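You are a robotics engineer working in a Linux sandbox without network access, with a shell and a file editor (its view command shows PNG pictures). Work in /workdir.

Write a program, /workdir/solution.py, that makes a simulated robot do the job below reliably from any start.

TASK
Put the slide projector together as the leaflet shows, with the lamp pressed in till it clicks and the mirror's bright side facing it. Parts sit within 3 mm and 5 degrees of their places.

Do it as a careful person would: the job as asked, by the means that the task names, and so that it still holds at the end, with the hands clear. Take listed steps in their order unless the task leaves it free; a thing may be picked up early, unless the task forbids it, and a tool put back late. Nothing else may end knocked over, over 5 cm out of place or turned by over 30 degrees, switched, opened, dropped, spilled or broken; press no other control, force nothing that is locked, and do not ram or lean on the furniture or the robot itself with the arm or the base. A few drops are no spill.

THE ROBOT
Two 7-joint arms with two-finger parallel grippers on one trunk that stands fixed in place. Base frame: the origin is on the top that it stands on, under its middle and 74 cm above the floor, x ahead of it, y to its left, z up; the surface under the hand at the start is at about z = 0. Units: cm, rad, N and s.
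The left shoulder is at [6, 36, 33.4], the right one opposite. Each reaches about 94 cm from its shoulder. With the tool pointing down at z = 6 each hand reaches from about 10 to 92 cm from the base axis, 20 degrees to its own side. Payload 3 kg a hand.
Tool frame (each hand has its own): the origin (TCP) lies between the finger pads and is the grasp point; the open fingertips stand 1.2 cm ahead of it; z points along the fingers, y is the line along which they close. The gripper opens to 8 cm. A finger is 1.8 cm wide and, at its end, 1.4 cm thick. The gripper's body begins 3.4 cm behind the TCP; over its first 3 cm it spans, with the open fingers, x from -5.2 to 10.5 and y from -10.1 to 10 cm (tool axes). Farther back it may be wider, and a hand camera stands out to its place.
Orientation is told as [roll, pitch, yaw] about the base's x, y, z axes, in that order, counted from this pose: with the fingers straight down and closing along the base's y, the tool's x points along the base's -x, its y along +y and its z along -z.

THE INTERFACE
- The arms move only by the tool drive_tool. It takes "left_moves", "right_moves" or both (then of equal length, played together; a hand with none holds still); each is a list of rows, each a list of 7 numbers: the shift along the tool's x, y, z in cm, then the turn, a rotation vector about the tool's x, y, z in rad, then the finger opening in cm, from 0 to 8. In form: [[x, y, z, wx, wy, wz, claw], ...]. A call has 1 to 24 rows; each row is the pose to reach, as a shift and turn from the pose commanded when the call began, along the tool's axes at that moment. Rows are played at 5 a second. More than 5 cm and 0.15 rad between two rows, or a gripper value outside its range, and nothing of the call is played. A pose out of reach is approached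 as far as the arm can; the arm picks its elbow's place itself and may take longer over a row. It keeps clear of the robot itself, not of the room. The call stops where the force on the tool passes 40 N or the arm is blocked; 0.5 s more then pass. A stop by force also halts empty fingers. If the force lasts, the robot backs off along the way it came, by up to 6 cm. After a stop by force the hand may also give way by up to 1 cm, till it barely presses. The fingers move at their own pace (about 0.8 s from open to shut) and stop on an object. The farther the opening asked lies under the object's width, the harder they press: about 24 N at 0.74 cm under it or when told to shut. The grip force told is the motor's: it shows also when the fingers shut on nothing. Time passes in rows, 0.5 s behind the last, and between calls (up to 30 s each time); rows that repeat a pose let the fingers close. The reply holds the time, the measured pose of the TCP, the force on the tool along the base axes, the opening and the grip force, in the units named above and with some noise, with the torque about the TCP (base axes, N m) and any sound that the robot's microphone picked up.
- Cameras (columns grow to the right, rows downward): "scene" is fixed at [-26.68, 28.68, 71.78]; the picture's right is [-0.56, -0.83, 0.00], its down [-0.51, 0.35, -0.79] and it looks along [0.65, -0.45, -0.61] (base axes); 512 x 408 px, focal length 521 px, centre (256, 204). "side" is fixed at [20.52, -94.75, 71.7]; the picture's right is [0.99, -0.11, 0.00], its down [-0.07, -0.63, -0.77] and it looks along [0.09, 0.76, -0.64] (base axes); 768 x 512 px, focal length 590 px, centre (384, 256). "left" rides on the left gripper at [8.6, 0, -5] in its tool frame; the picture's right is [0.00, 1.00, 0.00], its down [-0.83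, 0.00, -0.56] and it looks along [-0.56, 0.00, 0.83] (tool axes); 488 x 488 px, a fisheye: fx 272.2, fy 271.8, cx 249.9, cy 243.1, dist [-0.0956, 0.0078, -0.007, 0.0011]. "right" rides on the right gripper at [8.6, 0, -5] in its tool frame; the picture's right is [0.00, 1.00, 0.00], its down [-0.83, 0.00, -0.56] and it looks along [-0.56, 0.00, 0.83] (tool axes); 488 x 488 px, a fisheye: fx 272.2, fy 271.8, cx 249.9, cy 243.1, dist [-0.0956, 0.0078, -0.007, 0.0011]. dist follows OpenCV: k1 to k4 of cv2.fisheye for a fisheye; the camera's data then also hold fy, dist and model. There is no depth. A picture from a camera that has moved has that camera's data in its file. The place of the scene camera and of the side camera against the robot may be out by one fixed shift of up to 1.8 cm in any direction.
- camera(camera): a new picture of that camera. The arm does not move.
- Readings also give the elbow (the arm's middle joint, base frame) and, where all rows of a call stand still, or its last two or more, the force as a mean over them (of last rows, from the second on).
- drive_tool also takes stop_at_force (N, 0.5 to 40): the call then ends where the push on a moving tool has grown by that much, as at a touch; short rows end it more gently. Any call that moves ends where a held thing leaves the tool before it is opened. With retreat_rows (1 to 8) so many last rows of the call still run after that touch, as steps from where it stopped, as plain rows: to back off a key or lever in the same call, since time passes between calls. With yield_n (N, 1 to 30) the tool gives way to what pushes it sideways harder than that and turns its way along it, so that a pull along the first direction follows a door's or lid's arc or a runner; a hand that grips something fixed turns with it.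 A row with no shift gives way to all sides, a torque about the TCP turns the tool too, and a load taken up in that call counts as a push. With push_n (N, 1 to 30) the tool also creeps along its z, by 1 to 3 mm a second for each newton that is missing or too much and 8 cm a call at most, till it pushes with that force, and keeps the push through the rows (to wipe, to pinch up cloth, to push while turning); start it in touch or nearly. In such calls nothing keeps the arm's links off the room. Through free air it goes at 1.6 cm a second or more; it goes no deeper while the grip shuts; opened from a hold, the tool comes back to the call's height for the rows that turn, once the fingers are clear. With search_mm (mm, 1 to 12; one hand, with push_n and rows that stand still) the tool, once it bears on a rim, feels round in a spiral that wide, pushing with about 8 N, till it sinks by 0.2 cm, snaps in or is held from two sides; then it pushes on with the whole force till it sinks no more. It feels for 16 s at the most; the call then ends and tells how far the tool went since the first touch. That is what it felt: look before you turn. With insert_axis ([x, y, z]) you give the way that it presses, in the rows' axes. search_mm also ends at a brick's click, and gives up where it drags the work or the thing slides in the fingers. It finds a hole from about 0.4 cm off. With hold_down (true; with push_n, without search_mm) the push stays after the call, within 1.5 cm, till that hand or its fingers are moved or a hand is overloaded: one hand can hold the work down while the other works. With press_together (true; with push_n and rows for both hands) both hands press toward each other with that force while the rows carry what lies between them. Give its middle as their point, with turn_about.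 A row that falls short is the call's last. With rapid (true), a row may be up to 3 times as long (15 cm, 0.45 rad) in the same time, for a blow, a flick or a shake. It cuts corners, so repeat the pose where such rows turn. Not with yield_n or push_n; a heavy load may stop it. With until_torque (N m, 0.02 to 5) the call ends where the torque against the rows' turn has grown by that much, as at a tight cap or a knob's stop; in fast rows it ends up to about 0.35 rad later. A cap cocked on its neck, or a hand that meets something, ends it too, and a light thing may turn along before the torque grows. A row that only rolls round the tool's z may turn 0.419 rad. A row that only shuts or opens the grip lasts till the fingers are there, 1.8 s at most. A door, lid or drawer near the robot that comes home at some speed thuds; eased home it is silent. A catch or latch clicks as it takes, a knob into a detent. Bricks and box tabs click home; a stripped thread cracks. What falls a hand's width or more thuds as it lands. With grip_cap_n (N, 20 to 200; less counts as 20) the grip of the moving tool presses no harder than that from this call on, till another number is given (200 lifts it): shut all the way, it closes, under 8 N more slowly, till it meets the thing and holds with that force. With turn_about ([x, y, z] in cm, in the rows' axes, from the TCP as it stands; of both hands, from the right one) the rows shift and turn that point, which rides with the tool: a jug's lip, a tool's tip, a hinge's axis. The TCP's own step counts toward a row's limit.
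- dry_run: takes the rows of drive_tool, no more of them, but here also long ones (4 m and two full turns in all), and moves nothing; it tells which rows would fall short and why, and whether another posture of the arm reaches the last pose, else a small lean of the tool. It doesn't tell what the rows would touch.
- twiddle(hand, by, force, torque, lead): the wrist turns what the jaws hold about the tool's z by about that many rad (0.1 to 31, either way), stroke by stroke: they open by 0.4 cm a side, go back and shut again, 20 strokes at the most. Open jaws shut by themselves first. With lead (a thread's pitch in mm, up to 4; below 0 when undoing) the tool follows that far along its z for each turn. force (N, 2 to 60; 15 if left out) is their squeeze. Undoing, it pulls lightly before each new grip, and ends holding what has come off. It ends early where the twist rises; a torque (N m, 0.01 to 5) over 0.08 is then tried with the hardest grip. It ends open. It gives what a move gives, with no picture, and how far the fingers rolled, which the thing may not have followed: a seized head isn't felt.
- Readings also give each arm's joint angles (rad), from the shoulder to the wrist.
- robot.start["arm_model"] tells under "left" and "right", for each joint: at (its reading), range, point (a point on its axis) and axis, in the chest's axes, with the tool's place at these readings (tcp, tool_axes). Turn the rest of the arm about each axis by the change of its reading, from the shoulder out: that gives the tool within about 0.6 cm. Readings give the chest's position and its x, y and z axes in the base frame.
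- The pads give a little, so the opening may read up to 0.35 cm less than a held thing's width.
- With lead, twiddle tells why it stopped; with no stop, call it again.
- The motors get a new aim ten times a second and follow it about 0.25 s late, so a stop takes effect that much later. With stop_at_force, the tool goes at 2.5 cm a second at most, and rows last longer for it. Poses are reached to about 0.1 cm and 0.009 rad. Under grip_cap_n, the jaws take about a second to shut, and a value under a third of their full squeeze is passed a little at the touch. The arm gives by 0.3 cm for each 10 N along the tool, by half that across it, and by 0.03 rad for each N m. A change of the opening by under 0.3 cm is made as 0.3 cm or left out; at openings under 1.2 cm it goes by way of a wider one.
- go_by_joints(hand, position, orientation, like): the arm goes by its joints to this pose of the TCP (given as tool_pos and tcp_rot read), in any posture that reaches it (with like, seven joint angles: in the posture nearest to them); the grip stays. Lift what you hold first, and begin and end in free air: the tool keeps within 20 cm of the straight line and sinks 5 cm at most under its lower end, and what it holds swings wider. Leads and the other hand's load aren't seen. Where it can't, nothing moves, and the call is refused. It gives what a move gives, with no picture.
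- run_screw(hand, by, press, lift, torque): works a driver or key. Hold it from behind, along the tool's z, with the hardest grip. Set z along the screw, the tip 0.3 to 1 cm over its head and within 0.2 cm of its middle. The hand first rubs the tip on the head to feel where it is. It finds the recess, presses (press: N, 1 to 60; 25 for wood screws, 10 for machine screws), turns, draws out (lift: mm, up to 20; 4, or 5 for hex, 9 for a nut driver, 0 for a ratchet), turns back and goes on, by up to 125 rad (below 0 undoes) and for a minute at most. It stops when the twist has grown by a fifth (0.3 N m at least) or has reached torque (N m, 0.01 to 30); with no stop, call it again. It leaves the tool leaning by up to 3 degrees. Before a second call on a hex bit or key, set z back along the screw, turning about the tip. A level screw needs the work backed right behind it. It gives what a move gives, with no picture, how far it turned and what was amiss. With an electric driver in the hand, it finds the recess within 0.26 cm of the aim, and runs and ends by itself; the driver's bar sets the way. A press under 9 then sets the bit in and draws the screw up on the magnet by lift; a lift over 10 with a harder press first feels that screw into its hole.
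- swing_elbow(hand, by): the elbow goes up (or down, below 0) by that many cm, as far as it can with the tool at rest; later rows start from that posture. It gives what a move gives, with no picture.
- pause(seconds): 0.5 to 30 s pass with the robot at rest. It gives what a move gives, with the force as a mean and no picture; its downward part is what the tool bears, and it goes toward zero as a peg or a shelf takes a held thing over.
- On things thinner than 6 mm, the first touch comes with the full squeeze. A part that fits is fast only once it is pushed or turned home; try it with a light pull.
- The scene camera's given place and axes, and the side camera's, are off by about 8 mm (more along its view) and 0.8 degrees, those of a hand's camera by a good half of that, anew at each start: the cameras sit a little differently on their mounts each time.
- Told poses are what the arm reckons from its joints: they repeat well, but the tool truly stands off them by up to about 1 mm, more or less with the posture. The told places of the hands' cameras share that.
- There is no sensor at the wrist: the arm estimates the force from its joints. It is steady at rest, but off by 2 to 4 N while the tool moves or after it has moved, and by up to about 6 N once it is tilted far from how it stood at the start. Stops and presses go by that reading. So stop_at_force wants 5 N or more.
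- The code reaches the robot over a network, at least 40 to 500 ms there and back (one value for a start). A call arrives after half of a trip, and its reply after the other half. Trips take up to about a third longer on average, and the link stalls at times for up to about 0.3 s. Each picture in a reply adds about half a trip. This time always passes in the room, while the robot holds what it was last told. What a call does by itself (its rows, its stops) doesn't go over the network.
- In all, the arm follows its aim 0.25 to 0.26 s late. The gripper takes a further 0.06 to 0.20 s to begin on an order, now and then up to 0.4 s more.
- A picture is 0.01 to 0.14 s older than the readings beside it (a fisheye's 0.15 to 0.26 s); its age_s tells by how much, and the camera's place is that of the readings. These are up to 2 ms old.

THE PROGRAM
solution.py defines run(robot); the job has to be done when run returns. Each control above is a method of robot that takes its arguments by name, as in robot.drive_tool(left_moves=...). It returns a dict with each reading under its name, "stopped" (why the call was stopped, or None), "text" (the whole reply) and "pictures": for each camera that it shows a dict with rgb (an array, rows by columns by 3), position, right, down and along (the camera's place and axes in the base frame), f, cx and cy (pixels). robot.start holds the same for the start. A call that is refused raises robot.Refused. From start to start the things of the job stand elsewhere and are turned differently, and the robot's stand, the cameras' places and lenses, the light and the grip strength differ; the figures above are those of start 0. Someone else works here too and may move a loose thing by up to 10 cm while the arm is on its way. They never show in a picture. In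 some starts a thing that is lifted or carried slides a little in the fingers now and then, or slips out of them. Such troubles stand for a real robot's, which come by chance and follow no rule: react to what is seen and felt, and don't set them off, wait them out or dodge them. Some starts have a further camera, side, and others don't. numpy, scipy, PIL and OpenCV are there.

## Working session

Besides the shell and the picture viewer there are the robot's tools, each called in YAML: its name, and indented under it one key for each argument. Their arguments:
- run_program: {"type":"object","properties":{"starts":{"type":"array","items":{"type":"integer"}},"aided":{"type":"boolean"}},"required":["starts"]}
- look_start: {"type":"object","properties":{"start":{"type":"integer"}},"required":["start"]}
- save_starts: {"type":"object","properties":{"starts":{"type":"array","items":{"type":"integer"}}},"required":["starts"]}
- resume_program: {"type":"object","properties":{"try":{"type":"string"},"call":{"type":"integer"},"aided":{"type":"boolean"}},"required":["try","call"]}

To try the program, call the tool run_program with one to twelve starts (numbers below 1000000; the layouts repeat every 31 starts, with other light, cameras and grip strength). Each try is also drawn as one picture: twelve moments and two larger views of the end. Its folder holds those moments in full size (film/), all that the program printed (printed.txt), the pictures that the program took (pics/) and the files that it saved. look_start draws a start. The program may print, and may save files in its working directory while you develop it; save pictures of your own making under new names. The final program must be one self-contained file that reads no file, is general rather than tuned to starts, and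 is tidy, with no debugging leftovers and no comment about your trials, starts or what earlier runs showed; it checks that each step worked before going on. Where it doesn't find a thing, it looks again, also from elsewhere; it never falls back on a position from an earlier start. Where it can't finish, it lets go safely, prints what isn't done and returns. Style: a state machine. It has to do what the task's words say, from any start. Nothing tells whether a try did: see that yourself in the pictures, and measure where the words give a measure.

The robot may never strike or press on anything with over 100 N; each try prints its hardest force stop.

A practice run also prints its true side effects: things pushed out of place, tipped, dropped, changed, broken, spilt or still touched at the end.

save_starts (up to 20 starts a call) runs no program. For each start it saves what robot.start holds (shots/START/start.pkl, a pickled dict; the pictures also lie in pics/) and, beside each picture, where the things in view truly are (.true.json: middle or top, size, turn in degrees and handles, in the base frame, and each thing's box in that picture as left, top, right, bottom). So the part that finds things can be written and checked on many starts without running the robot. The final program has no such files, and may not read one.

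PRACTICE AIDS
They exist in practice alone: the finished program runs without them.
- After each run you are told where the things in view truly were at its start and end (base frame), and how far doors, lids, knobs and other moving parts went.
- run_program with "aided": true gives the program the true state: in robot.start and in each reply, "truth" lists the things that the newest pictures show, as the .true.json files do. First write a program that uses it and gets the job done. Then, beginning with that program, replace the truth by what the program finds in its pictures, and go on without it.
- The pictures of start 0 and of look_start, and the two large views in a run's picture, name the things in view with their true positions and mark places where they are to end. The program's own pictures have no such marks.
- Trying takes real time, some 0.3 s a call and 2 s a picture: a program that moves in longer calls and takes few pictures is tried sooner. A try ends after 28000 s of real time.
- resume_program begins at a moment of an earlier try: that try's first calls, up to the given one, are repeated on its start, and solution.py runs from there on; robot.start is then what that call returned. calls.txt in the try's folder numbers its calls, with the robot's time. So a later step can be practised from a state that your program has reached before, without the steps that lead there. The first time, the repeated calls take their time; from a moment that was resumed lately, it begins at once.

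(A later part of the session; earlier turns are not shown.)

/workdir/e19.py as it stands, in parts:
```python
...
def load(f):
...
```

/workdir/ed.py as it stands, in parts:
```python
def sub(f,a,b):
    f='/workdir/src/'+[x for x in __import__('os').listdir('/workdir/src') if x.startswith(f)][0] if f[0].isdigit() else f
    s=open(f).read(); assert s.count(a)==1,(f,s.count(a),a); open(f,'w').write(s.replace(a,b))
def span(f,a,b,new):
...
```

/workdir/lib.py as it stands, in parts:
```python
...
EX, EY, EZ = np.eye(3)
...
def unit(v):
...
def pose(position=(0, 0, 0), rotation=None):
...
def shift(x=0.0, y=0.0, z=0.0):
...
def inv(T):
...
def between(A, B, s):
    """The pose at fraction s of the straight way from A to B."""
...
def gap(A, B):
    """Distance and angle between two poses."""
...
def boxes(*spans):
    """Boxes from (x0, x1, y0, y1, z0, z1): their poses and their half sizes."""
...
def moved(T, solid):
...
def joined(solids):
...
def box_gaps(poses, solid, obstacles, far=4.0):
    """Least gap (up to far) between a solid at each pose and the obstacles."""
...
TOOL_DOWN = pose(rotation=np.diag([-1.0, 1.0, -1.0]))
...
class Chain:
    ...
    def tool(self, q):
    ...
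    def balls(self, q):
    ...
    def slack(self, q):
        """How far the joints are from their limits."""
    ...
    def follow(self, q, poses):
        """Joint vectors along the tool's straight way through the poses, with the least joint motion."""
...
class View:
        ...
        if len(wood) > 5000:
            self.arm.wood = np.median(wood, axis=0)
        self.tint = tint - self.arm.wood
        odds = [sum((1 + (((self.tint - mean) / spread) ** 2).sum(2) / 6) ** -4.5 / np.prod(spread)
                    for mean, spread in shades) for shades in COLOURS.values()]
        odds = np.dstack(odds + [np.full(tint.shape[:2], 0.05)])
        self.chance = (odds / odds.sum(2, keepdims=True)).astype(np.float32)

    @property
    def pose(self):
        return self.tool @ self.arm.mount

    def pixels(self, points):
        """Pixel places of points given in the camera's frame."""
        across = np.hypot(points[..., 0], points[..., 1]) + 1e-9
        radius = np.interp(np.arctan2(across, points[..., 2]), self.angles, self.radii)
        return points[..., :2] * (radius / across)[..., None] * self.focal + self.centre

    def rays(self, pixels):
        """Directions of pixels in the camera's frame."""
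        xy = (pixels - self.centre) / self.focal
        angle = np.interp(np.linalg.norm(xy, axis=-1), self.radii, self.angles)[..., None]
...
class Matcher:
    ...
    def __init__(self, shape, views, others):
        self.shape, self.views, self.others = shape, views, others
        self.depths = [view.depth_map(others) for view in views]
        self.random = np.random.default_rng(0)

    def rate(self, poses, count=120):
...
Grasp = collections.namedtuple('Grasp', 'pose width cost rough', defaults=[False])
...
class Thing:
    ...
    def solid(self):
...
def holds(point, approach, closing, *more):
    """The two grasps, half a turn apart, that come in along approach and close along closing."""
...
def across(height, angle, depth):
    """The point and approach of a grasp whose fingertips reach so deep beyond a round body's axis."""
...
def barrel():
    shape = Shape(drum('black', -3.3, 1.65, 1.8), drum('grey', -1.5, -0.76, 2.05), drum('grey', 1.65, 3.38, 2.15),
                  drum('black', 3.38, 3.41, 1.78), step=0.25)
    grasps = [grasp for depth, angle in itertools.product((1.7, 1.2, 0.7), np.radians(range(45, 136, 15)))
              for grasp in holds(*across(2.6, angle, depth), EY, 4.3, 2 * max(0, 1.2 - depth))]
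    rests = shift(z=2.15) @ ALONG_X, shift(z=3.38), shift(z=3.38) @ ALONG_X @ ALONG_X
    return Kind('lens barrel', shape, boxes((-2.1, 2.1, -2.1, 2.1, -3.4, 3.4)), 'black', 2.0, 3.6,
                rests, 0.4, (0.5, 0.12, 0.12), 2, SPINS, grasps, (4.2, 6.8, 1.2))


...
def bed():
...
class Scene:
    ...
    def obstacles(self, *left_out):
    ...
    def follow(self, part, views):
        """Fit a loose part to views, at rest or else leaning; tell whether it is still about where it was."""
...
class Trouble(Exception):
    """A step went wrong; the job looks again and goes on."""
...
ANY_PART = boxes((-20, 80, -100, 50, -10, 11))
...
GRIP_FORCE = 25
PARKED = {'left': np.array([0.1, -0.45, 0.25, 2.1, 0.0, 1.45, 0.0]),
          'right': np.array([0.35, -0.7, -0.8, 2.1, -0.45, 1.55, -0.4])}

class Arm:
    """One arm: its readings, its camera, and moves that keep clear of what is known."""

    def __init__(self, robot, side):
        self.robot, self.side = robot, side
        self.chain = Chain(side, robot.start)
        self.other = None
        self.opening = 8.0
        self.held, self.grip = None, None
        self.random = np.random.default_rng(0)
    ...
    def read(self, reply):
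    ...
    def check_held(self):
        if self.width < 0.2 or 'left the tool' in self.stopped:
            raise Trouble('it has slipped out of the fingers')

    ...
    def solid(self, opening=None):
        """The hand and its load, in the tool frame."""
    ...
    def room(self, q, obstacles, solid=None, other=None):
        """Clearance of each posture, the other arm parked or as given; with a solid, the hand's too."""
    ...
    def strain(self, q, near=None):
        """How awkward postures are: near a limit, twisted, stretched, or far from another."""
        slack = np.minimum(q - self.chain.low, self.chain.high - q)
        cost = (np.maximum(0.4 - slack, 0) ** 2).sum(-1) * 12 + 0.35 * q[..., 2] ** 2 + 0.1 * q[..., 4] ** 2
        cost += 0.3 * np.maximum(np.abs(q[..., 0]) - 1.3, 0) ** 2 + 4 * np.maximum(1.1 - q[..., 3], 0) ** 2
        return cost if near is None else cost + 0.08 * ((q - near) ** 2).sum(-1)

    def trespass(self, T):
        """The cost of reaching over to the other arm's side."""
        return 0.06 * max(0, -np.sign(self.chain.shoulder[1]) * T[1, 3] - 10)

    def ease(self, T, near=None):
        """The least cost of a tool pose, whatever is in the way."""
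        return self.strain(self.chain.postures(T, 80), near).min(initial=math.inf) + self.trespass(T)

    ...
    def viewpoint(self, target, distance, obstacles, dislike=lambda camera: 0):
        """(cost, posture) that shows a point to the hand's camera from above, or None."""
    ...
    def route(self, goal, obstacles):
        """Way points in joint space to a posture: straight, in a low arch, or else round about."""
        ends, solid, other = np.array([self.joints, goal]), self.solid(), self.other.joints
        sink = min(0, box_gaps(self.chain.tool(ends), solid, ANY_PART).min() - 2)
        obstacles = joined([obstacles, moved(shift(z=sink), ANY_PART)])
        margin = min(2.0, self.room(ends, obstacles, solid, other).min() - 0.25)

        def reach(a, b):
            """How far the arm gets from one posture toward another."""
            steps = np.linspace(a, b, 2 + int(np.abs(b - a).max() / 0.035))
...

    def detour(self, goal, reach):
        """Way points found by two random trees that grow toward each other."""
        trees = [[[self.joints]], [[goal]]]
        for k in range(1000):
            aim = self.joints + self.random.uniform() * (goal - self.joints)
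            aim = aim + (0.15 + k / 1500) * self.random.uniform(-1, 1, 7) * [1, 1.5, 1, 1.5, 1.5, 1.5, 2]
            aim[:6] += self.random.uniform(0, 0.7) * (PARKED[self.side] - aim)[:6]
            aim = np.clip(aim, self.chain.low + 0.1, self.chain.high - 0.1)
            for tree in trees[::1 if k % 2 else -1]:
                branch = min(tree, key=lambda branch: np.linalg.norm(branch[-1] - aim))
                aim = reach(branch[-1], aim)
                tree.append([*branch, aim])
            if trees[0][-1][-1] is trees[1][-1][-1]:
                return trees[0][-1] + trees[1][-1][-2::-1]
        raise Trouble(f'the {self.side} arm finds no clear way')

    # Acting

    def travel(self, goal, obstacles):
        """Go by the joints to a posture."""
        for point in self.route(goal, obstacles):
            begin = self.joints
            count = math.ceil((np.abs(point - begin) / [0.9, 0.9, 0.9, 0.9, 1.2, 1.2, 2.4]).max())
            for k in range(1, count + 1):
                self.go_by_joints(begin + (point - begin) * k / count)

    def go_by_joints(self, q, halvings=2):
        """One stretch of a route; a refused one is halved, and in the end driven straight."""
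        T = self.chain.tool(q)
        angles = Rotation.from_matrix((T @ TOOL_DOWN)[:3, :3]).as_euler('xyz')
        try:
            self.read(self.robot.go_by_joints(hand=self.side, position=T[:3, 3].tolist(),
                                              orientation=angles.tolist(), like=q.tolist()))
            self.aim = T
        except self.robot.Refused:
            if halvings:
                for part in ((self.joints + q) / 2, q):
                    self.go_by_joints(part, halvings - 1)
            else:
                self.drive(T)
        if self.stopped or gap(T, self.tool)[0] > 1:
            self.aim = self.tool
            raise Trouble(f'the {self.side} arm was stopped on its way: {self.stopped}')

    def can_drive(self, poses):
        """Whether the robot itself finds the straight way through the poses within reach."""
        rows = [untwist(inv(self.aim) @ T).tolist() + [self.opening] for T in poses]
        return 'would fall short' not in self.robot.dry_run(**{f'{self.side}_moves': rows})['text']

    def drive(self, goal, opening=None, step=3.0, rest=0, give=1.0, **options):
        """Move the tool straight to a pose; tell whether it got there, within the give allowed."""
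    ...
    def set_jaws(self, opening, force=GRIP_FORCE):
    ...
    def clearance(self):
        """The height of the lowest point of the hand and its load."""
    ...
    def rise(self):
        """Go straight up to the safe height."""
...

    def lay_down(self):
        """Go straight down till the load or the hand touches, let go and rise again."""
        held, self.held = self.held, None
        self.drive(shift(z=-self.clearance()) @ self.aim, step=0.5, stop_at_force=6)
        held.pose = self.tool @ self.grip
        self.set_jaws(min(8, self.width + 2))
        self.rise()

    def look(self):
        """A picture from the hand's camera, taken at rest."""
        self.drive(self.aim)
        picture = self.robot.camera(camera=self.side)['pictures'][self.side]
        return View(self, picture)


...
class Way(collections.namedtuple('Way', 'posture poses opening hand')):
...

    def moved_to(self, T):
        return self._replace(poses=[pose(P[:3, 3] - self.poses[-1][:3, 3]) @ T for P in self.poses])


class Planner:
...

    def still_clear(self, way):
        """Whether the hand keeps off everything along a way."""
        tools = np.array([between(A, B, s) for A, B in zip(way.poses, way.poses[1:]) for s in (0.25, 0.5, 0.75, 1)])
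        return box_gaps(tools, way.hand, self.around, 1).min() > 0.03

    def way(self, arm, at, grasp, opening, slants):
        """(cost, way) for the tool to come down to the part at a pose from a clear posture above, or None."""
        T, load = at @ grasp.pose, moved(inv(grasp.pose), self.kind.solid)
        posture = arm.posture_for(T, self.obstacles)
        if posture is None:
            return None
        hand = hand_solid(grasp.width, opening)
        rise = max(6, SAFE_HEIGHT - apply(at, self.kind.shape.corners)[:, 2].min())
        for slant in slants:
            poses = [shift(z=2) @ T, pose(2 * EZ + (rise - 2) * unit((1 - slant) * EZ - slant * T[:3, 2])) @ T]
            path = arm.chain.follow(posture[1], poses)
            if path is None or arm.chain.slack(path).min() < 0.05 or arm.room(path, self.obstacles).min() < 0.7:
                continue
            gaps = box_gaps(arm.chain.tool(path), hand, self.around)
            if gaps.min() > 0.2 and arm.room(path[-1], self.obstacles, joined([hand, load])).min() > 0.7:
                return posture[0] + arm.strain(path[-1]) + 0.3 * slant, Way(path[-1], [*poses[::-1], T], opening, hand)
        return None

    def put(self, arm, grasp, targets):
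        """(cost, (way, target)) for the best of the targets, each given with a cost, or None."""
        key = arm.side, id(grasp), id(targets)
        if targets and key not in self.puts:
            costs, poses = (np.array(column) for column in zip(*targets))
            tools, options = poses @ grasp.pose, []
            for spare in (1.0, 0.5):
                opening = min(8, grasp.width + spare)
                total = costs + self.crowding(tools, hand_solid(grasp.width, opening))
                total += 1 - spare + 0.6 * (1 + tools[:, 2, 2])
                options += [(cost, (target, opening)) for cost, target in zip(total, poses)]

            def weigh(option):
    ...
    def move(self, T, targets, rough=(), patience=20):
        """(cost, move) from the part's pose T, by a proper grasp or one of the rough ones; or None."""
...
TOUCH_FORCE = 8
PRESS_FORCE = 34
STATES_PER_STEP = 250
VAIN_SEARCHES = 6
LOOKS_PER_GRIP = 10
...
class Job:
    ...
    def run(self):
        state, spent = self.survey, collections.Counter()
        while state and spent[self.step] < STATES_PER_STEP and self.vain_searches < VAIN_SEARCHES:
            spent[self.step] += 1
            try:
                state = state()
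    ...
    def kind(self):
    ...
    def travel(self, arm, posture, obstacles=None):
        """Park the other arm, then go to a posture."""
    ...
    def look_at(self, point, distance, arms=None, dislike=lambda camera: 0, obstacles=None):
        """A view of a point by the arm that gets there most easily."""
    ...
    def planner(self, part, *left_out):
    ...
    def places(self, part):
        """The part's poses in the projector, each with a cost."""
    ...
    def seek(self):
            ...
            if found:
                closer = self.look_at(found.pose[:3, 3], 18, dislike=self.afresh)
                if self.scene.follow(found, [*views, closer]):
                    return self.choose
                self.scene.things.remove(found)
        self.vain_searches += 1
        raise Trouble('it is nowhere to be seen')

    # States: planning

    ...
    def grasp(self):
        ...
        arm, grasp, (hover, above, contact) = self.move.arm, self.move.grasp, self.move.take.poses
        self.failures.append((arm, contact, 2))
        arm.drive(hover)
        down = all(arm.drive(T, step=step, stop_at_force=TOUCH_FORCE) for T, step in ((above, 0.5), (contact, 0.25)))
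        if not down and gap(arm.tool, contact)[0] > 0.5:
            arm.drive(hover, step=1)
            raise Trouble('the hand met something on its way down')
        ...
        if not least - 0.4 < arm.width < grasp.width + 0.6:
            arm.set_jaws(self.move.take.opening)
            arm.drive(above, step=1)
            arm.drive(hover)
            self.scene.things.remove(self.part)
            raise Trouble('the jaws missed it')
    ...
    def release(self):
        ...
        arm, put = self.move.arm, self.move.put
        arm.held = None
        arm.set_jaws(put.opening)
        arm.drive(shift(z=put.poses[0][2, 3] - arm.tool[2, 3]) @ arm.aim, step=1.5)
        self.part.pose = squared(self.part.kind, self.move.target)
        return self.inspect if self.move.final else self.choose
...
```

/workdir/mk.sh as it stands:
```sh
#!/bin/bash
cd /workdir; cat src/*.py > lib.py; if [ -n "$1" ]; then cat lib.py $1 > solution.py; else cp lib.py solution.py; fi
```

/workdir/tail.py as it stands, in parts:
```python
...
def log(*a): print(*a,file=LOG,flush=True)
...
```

```bash
cd /workdir && cp -r src src_old5 && cat ed.py && cat > /tmp/p.py <<'EOF'
import sys; sys.path.insert(0,'/workdir')
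from ed import *
# ---- arm
sub('30',"""PARKED = {'left'""","""# Straight moves of the tool that may lead out of a tight corner.
WAYS_OUT = [(0, 0, 12), (12, 0, 4), (20, 0, 10), (12, 10, 6), (12, -10, 6), (0, 12, 6), (0, -12, 6), (-10, 0, 10)]
PARKED = {'left'""")
sub('30',"""class Arm:
""",'''def drawn_off(T):
    """The tool 2 cm farther up, by a way on which open fingers do not brush what lies between them."""
    return pose(2 * unit(EZ - T[2, 1] * T[:3, 1])) @ T


class Arm:
''')
sub('30',"""        self.random = np.random.default_rng(0)
""","""        self.shunned = []
        self.random = np.random.default_rng(0)
""")
sub('30','''near a limit, twisted, stretched, or far from another."""''','''near a limit, twisted, stretched, shunned, or far from another."""''')
sub('30',"""        return cost if near is None""","""        cost += sum(4 * np.maximum(1 - np.linalg.norm(q - other, axis=-1) / 1.5, 0) for other in self.shunned)
        return cost if near is None""")
span('30','    def trespass','    def ease','''    def trespass(self, T):
        """The cost of reaching over to the other arm's side, the more so close in front of the mast."""
        over = max(0, -np.sign(self.chain.shoulder[1]) * T[1, 3])
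        return 0.06 * max(0, over - 10) + 0.04 * over * max(0, 16 - T[0, 3])

''')
sub('30','''"""Way points in joint space to a posture: straight, in a low arch, or else round about."""''','''"""Way points in joint space to a posture: straight, in a low arch, or else round about; or none."""''')
sub('30',"""        trees = [[[self.joints]], [[goal]]]
""","""        trees = [[[self.joints]], [[goal]]]
        for tree, offset in itertools.product(trees, WAYS_OUT):
            root = tree[0][0]
            path = self.chain.follow(root, [pose(offset) @ self.chain.tool(root)])
            if path is not None and self.chain.slack(path[-1]) > 0.05:
                tree.append([root, reach(root, path[-1])])
""")
sub('30',"""        raise Trouble(f'the {self.side} arm finds no clear way')
""","""        return []
""")
span('30','    def travel','    def can_drive','''    def travel(self, goal, obstacles):
        """Go by the joints to a posture; one that is not reached is shunned from then on."""
        path = [self.joints]
        for point in self.route(goal, obstacles):
            count = math.ceil((np.abs(point - path[-1]) / [0.9, 0.9, 0.9, 0.9, 1.2, 1.2, 2.4]).max() + 1e-9)
            path.extend(np.linspace(path[-1], point, count + 1)[1:])
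        if not (path[1:] and all(map(self.go_by_joints, path, path[1:]))):
            self.aim = self.tool
            self.check_held()
            self.shunned.append(goal)
            raise Trouble(f'the {self.side} arm does not get through')

    def go_by_joints(self, begin, end, halvings=2):
        """Tell whether one stretch of a route was made; a refused one is halved, and in the end driven straight."""
        T, middle = self.chain.tool(end), (begin + end) / 2
        angles = Rotation.from_matrix((T @ TOOL_DOWN)[:3, :3]).as_euler('xyz')
        try:
            self.read(self.robot.go_by_joints(hand=self.side, position=T[:3, 3].tolist(),
                                              orientation=angles.tolist(), like=end.tolist()))
        except self.robot.Refused:
            if not halvings:
                return self.drive(T)
            return self.go_by_joints(begin, middle, halvings - 1) and self.go_by_joints(middle, end, halvings - 1)
        self.aim = T
        return not self.stopped and gap(T, self.tool)[0] < 1

''')
sub('30',"if self.width < 0.2 or 'left the tool' in self.stopped:","if self.held and (self.width < 0.2 or 'left the tool' in self.stopped):")
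span('30','    def lay_down','    def look','''    def let_go(self, opening):
        self.held = None
        self.set_jaws(opening)
        self.drive(drawn_off(self.aim), step=1)

    def lay_down(self):
        """Go straight down till the load or the hand touches, let go and rise again."""
        self.drive(shift(z=-self.clearance()) @ self.aim, step=0.5, stop_at_force=6)
        self.let_go(min(8, self.width + 2))
        self.rise()

''')
# ---- plan
sub('35',"""    def moved_to(self, T):""",'''    @property
    def empty_handed(self):
        """The poses for the hand without the part."""
        return [self.poses[0], drawn_off(self.poses[-1]), self.poses[-1]]

    def moved_to(self, T):''')
span('35','    def still_clear','    def way','''    def still_clear(self, way):
        """Whether the hand keeps off everything along a way, with the part or without."""
        tools = [between(A, B, s) for poses in (way.poses, way.empty_handed)
                 for A, B in zip(poses, poses[1:]) for s in (0.25, 0.5, 0.75, 1)]
        return box_gaps(np.array(tools), way.hand, self.around, 1).min() > 0.03

''')
sub('35',"""            gaps = box_gaps(arm.chain.tool(path), hand, self.around)
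""","""            gaps = box_gaps(np.array([*arm.chain.tool(path), drawn_off(T)]), hand, self.around)
""")
sub('35',"""                total += 1 - spare + 0.6 * (1 + tools[:, 2, 2])
""","""                total += 1 - spare + 2 * tools[:, 2, 1] ** 2 + 0.6 * (1 + tools[:, 2, 2])
""")
sub('25',"""    grasps = [grasp for depth, angle in itertools.product((1.7, 1.2, 0.7), np.radians(range(45, 136, 15)))
              for grasp in holds(*across(2.6, angle, depth), EY, 4.3, 2 * max(0, 1.2 - depth))]
""","""    grasps = [grasp for depth, cost in ((1.7, 0), (1.2, 0.4), (0.7, 3)) for angle in np.radians(range(45, 136, 15))
              for grasp in holds(*across(2.6, angle, depth), EY, 4.3, cost)]
""")
# ---- job
sub('40',"""        self.failures.append((arm, contact, 2))
        arm.drive(hover)
        down = all(arm.drive(T, step=step, stop_at_force=TOUCH_FORCE) for T, step in ((above, 0.5), (contact, 0.25)))
""","""        self.failures.append((arm, contact, 2))
        arm.drive(hover)
        down = all(arm.drive(T, step=step, stop_at_force=TOUCH_FORCE)
                   for T, step in ((drawn_off(contact), 0.5), (contact, 0.25)))
""")
sub('40',"""            arm.set_jaws(self.move.take.opening)
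            arm.drive(above, step=1)
            arm.drive(hover)
""","""            arm.let_go(self.move.take.opening)
            arm.drive(hover)
""")
sub('40',"""        arm.held = None
        arm.set_jaws(put.opening)
        arm.drive(shift(z=put.poses[0][2, 3] - arm.tool[2, 3]) @ arm.aim, step=1.5)
""","""        hover = shift(z=put.poses[0][2, 3] - arm.tool[2, 3]) @ arm.aim
        arm.let_go(put.opening)
        arm.drive(hover, step=1.5)
""")
sub('40',"""        state, spent = self.survey, collections.Counter()
        while state and spent[self.step] < STATES_PER_STEP and self.vain_searches < VAIN_SEARCHES:
            spent[self.step] += 1
""","""        state, spent = self.survey, collections.Counter()
        while state and spent[self.step] < STATES_PER_STEP and self.vain_searches < VAIN_SEARCHES:
            spent[self.step] += TROUBLE_WEIGHT if state == self.recover else 1
""")
sub('40',"""STATES_PER_STEP = 250
""","""# A step is given up after so many states, a trouble counting for several.
STATES_PER_STEP, TROUBLE_WEIGHT = 320, 8
""")
sub('40',"""                closer = self.look_at(found.pose[:3, 3], 18, dislike=self.afresh)
                if self.scene.follow(found, [*views, closer]):
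                    return self.choose
                self.scene.things.remove(found)
""","""                try:
                    closer = self.look_at(found.pose[:3, 3], 18, dislike=self.afresh)
                finally:
                    self.scene.things.remove(found)
                if self.scene.follow(found, [*views, closer]):
                    self.scene.things.append(found)
                    return self.choose
""")
EOF
python /tmp/p.py && ./mk.sh tail.py && OMP_NUM_THREADS=1 python e19.py | tail -12; ls runs/031_start71 | grep pkl | tail -1
```

```text
def sub(f,a,b):
    f='/workdir/src/'+[x for x in __import__('os').listdir('/workdir/src') if x.startswith(f)][0] if f[0].isdigit() else f
    s=open(f).read(); assert s.count(a)==1,(f,s.count(a),a); open(f,'w').write(s.replace(a,b))
def span(f,a,b,new):
    f='/workdir/src/'+[x for x in __import__('os').listdir('/workdir/src') if x.startswith(f)][0] if f[0].isdigit() else f
    s=open(f).read(); assert s.count(a)==1,(f,s.count(a),a); i=s.index(a); j=s.index(b,i+1) if b else len(s); open(f,'w').write(s[:i]+new+s[j:])
 [ 27.39 -15.13  16.23]
 [ 28.76 -15.07  16.71]
 [ 30.08 -15.03  17.32]
 [ 31.34 -15.03  18.05]
 [ 32.53 -15.06  18.91]
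 [ 33.66 -15.13  19.9 ]]
[]
7.71073317527771
[]
7.804654359817505
[]
7.290225267410278
v118_seek.pkl
```

```bash
cd /workdir && cat > e21.py <<'EOF'
from e19 import *
job,arm=load(glob.glob('runs/031_start76/v039*')[0])
obs=job.scene.obstacles(arm.held); solid=arm.solid(); q=arm.joints
o2=joined([obs,moved(shift(z=-0.58),ANY_PART)])
for off in WAYS_OUT:
    p=arm.chain.follow(q,[pose(off)@arm.tool])
    if p is None: print(off,None); continue
    st=np.linspace(q,p[-1],8)
    print(off,'%.2f'%arm.chain.slack(p[-1]),arm.room(st,o2,solid,arm.other.joints),arm.room(st,boxes(),None,arm.other.joints))
print(arm.tool); print(arm.other.chain.balls(arm.other.joints)[:10])
EOF
OMP_NUM_THREADS=1 python e21.py
```

```text
(0, 0, 12) 0.69 [ 1.28  1.03  0.53  0.26  0.29  0.47 -0.15 -0.45] [1.28 1.03 0.53 0.26 0.29 0.47 0.7  0.98]
(12, 0, 4) 0.62 [ 1.28  0.27 -0.45 -0.77 -0.83 -0.59  0.1   1.17] [ 1.28  0.27 -0.45 -0.77 -0.83 -0.59  0.1   1.17]
(20, 0, 10) 0.73 [ 1.28 -0.52 -1.45 -1.8  -0.66  1.52  1.37  0.25] [ 1.28 -0.52 -1.45 -1.8  -0.66  1.52  1.37  0.25]
(12, 10, 6) 0.35 [ 1.28  1.55  1.65  1.68  1.32 -0.64 -2.88 -5.17] [ 1.28  1.61  2.03  1.68  1.32 -0.64 -2.88 -5.17]
(12, -10, 6) 0.97 [ 1.28 -1.02 -3.16 -4.98 -7.04 -7.11 -6.64 -6.03] [ 1.28 -1.02 -3.16 -4.98 -7.04 -7.11 -6.64 -6.03]
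(0, 12, 6) 0.28 [ 1.28  1.39 -0.66 -2.5  -3.93 -4.66 -4.92 -3.25] [ 1.28  2.43  1.45  0.66  0.21  0.22 -0.4  -2.29]
(0, -12, 6) 1.05 [ 1.28 -0.35 -1.76 -3.15 -4.34 -5.24 -6.48 -7.62] [ 1.28 -0.35 -1.76 -3.15 -4.34 -5.24 -6.48 -7.62]
(-10, 0, 10) 0.73 [ 1.28  0.33 -0.91 -1.68 -1.81 -1.3  -0.59 -1.67] [ 1.28  0.33 -0.91 -1.68 -1.81 -1.3  -0.59 -1.67]
[[  0.68  -0.71   0.21   4.46]
 [ -0.67  -0.71  -0.21 -14.16]
 [  0.3    0.    -0.96  19.32]
 [  0.     0.     0.     1.  ]]
[[  6.01 -36.     3.4 ]
 [  6.01 -36.     9.4 ]
 [  6.01 -36.    15.4 ]
 [  6.01 -36.    21.4 ]
 [  6.97 -38.84  28.4 ]
 [  8.25 -42.63  33.4 ]
 [  3.77 -29.37  33.4 ]
 [  1.47 -34.36  38.06]
 [ -1.15 -38.41  42.72]
 [ -4.73 -39.62  47.38]]
```

```bash
cd /workdir && cat > e22.py <<'EOF'
from e19 import *
import lib
def detour2(self, goal, reach):
    trees = [[[self.joints]], [[goal]]]
    for k in range(1000):
        first, second = trees[::1 if k % 2 else -1]
        if k % 4 < 2:
            aim = self.joints + self.random.uniform() * (goal - self.joints)
            aim = aim + (0.15 + k / 1500) * self.random.uniform(-1, 1, 7) * [1, 1.5, 1, 1.5, 1.5, 1.5, 2]
            aim[:6] += self.random.uniform(0, 0.7) * (PARKED[self.side] - aim)[:6]
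        else:
            tip = max((first[n][-1] for n in self.random.integers(len(first),size=3)),key=lambda q:np.linalg.norm(q-first[0][0]))
            path = self.chain.follow(tip, [pose(self.random.normal((3,0,2), 6)) @ self.chain.tool(tip)])
            if path is None: continue
            aim = path[-1]
        aim = np.clip(aim, self.chain.low + 0.1, self.chain.high - 0.1)
        for tree in (first, second):
            branch = min(tree, key=lambda branch: np.linalg.norm(branch[-1] - aim))
            aim = reach(branch[-1], aim)
            if np.abs(aim-branch[-1]).max()>0.01 or tree is second: tree.append([*branch, aim])
        if trees[0][-1][-1] is trees[1][-1][-1]:
            K.append(k); return trees[0][-1] + trees[1][-1][-2::-1]
    return []
def detour3(self, goal, reach):
    trees = [[[self.joints]], [[goal]]]
    scale=np.array([1, 1.5, 1, 1.5, 1.5, 1.5, 2])
    for k in range(1000):
        first, second = trees[::1 if k % 2 else -1]
        if k % 4 < 2:
            aim = self.joints + self.random.uniform() * (goal - self.joints)
            aim = aim + (0.15 + k / 1500) * self.random.uniform(-1, 1, 7) * scale
            aim[:6] += self.random.uniform(0, 0.7) * (PARKED[self.side] - aim)[:6]
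        else:
            aim = first[self.random.integers(len(first))][-1] + self.random.normal(0,0.3,7)
        aim = np.clip(aim, self.chain.low + 0.1, self.chain.high - 0.1)
        branch = min(first, key=lambda branch: np.linalg.norm(branch[-1] - aim))
        aim = reach(branch[-1], aim)
        if np.abs(aim-branch[-1]).max()<0.01: continue
        first.append([*branch,aim])
        branch = min(second, key=lambda branch: np.linalg.norm(branch[-1] - aim))
        end = reach(branch[-1], aim)
        if np.abs(end-branch[-1]).max()>0.01: second.append([*branch,end])
        if end is aim and second[-1][-1] is aim:
            K.append(k); return trees[0][-1] + trees[1][-1][-2::-1]
    return []
cases=[]
job,arm=load(glob.glob('runs/031_start76/v039*')[0])
pl=job.planner(arm.held); put=pl.put(arm,Grasp(inv(arm.grip),arm.width,0,False),job.places(arm.held))
cases.append((arm,put[1][0].posture,job.scene.obstacles(arm.held)))
job,arm=load(glob.glob('runs/031_start71/v118*')[0]); print(arm.side,arm.tool[:3,3])
cases.append((arm,PARKED[arm.side],job.scene.obstacles()))
vp=arm.viewpoint(np.array([-1.15,29.84,4.21]),18,joined([job.scene.obstacles(),ANY_PART]))
if vp: cases.append((arm,vp[1],job.scene.obstacles())); print(vp,arm.chain.tool(vp[1])[:3,3])
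for name,f in (('old',Arm.detour),('2',detour2),('3',detour3)):
    Arm.detour=f
    for arm,goal,obs in cases:
        K=[]; t=time.time(); n=[len(arm.route(goal,obs)) for _ in range(4)]; print(name,n,K,'%.1f'%((time.time()-t)/4),flush=True)
EOF
OMP_NUM_THREADS=1 python e22.py
```

```text
left [23.6  10.06 16.71]
(np.float64(2.5349906601926007), array([ 1.76, -0.18,  0.55,  2.74,  0.11,  1.31, -0.05])) [-9.61 19.23 16.51]
old [0, 0, 0, 4] [] 7.2
old [3, 3, 3, 3] [] 0.1
old [0, 0, 0, 0] [] 7.5
2 [4, 3, 4, 3] [71, 499, 98, 75] 1.4
2 [3, 3, 3, 3] [] 0.1
2 [0, 0, 0, 0] [] 7.7
3 [3, 0, 0, 0] [503] 3.3
3 [3, 3, 3, 3] [] 0.1
3 [0, 0, 0, 0] [] 4.0
```

```bash
cd /workdir && cat > /tmp/p.py <<'EOF'
import sys; sys.path.insert(0,'/workdir')
from ed import *
span('30',"# Straight moves of the tool that may","PARKED = {'left'","")
span('30','    def detour','    # Acting','''    def detour(self, goal, reach):
        """Way points found by two random trees that grow toward each other, by joint moves and by tool moves."""
        trees = [[[self.joints]], [[goal]]]
        for k in range(1000):
            first, second = trees[::1 if k % 2 else -1]
            if k % 4 < 2:
                aim = self.joints + self.random.uniform() * (goal - self.joints)
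                aim = aim + (0.15 + k / 1500) * self.random.uniform(-1, 1, 7) * [1, 1.5, 1, 1.5, 1.5, 1.5, 2]
                aim[:6] += self.random.uniform(0, 0.7) * (PARKED[self.side] - aim)[:6]
            else:
                tips = (first[n][-1] for n in self.random.integers(len(first), size=3))
                tip = max(tips, key=lambda q: np.linalg.norm(q - first[0][0]))
                path = self.chain.follow(tip, [pose(self.random.normal((3, 0, 2), 6)) @ self.chain.tool(tip)])
                aim = tip if path is None else path[-1]
            aim = np.clip(aim, self.chain.low + 0.1, self.chain.high - 0.1)
            for tree in (first, second):
                branch = min(tree, key=lambda branch: np.linalg.norm(branch[-1] - aim))
                aim = reach(branch[-1], aim)
                tree.append([*branch, aim])
            if first[-1][-1] is second[-1][-1]:
                return trees[0][-1] + trees[1][-1][-2::-1]
        return []

''')
span('30','    def trespass','    def ease','''    def trespass(self, T):
        """The cost of reaching over to the other arm's side, or in close to the robot's stand."""
        over = max(0, -np.sign(self.chain.shoulder[1]) * T[1, 3])
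        return 0.06 * max(0, over - 10) + (0.1 + 0.04 * over) * max(0, 16 - T[0, 3])

''')
EOF
python /tmp/p.py && ./mk.sh tail.py && sed -i "s/for name,f in (('old',Arm.detour),('2',detour2),('3',detour3)):/for name,f in (('new',Arm.detour),):/; s/range(4)\]; print(name,n,K,'%.1f'%((time.time()-t)\/4)/range(8)]; print(name,n,K,'%.1f'%((time.time()-t)\/8)/" e22.py && OMP_NUM_THREADS=1 python e22.py; cat tail_t.py | tail -30
```

```text
left [23.6  10.06 16.71]
(np.float64(4.343913401216589), array([ 1.38, -0.17,  0.21,  2.81,  0.24,  1.31, -0.24])) [ 2.1  15.95 15.7 ]
new [5, 4, 3, 4, 3, 3, 4, 3] [] 0.8
new [3, 3, 3, 3, 3, 3, 3, 3] [] 0.1
new [2, 2, 2, 2, 3, 2, 2, 3] [] 0.3
    f=getattr(Job,name)
    def g(self,*a):
        if 1: STATE[0]=name.replace('_',''); log(name,self.kind.name,'cpu %.0f'%time.process_time())
        try: r=f(self,*a)
        except Trouble as e: log('TROUBLE',e); raise
        if name in('choose','make_room','replan') and r.__name__ in('approach','carry'):
            m=self.move; log('   move',self.part.kind.name,m.arm.side,'final' if m.final else 'relay','w',m.grasp.width,'rough'*m.grasp.rough,m.grasp.pose[:3,3],m.grasp.pose[:3,2],*(('take',m.take.poses[-1][:3,3],m.take.poses[-1][:3,2],'%.1f'%m.take.opening) if m.take else ()),'put',m.put.poses[-1][:3,3],m.put.poses[-1][:3,2],m.put.opening)
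        if name=='calibrate': log('   bed',self.bed.pose[:3,3],'%.4f'%heading(self.bed.pose[:,0]),[untwist(inv(a.told_mount)@a.mount) for a in self.arms])
        if name=='line_up': log('      bedfit',(self.seat-self.move.target)[:2,3])
        if name in('lower','feel'): log('      above %.2f'%(self.part.pose[2,3]-self.move.target[2,3]),(self.part.pose-self.seat)[:2,3])
        return r
    g.__name__=name; setattr(Job,name,g)
for _n in list(vars(Job))[list(vars(Job)).index('survey'):]:
    if not _n.startswith('_') and _n not in('park','seated'): _wrap(_n)
def run(robot):
    JOB[0]=Job(Spy(robot)); JOB[0].run()
_choose=Job.choose; PH=[0]
def choose(self):
    if PH[0]==0:
        for k in range(5): self.fitted[k]=Thing(STEPS[k][0],np.eye(4),True)
        self.part=self.scene.loose(HOOD)[0]; pl=self.planner(self.part)
        rests=[(0.02*gap(T,self.part.pose)[0],T) for T in pl.rests(self.spots(self.part)) if abs(T[2,2])<.1]
        self.move=pl.move(self.part.pose,rests,pl.rough(0))[1]._replace(final=False); PH[0]=1; log('TOPPLE',self.move.target[:3])
        return self.approach
    if PH[0]==1:
        PH[0]=2
        if self.part in self.scene.things: self.scene.things.remove(self.part)
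    if self.step>5: return self.finish
    return _choose(self)
Job.choose=choose
```

```bash
cd /workdir && cat > drop_part.py <<'EOF'
# ---- dev: drop parts by opening the jaws
VAIN_SEARCHES=1
RNG=[None]; DROP={'when':None,'n':collections.Counter()}
_drive=Arm.drive; _gbj=Arm.go_by_joints; _grasp=Job.grasp
def _drop(arm):
    DROP['when']=None; DROP['n'][JOB[0].step]+=1
    log('DROP',arm.held.kind.name,arm.held.pose[:3,3])
    _drive(arm,arm.aim,min(8,arm.width+2),rest=4); _drive(arm,arm.aim,0,rest=4)
def grasp(self):
    if RNG[0] is None: RNG[0]=np.random.default_rng(int(abs(self.bed.pose[0,3]*1e4))+SEED)
    DROP['when']=None
    if DROP['n'][self.step]<1 and RNG[0].uniform()<0.75: DROP['when']=RNG[0].choice(['lift','carry','top'],p=[.5,.35,.15])
    return _grasp(self)
Job.grasp=grasp
def drive(self,goal,*a,**k):
    if self.held and DROP['when']=='lift' and k.get('step')==2:
        _drive(self,between(self.aim,goal,RNG[0].uniform(.2,1)),step=2); _drop(self)
    if self.held and DROP['when']=='top' and STATE[0]=='checkgrip' and JOB[0].looks==1: _drop(self)
    return _drive(self,goal,*a,**k)
Arm.drive=drive
def gbj(self,begin,end,halvings=2):
    if self.held and DROP['when']=='carry' and RNG[0].uniform()<0.6:
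        _gbj(self,begin,begin+RNG[0].uniform(.1,.9)*(end-begin),halvings); _drop(self); return False
    return _gbj(self,begin,end,halvings)
Arm.go_by_joints=gbj
SEED=0
EOF
cat tail.py drop_part.py > tail_d.py && ./mk.sh tail_d.py && python -c "import solution"
```

```text
(no output)
```

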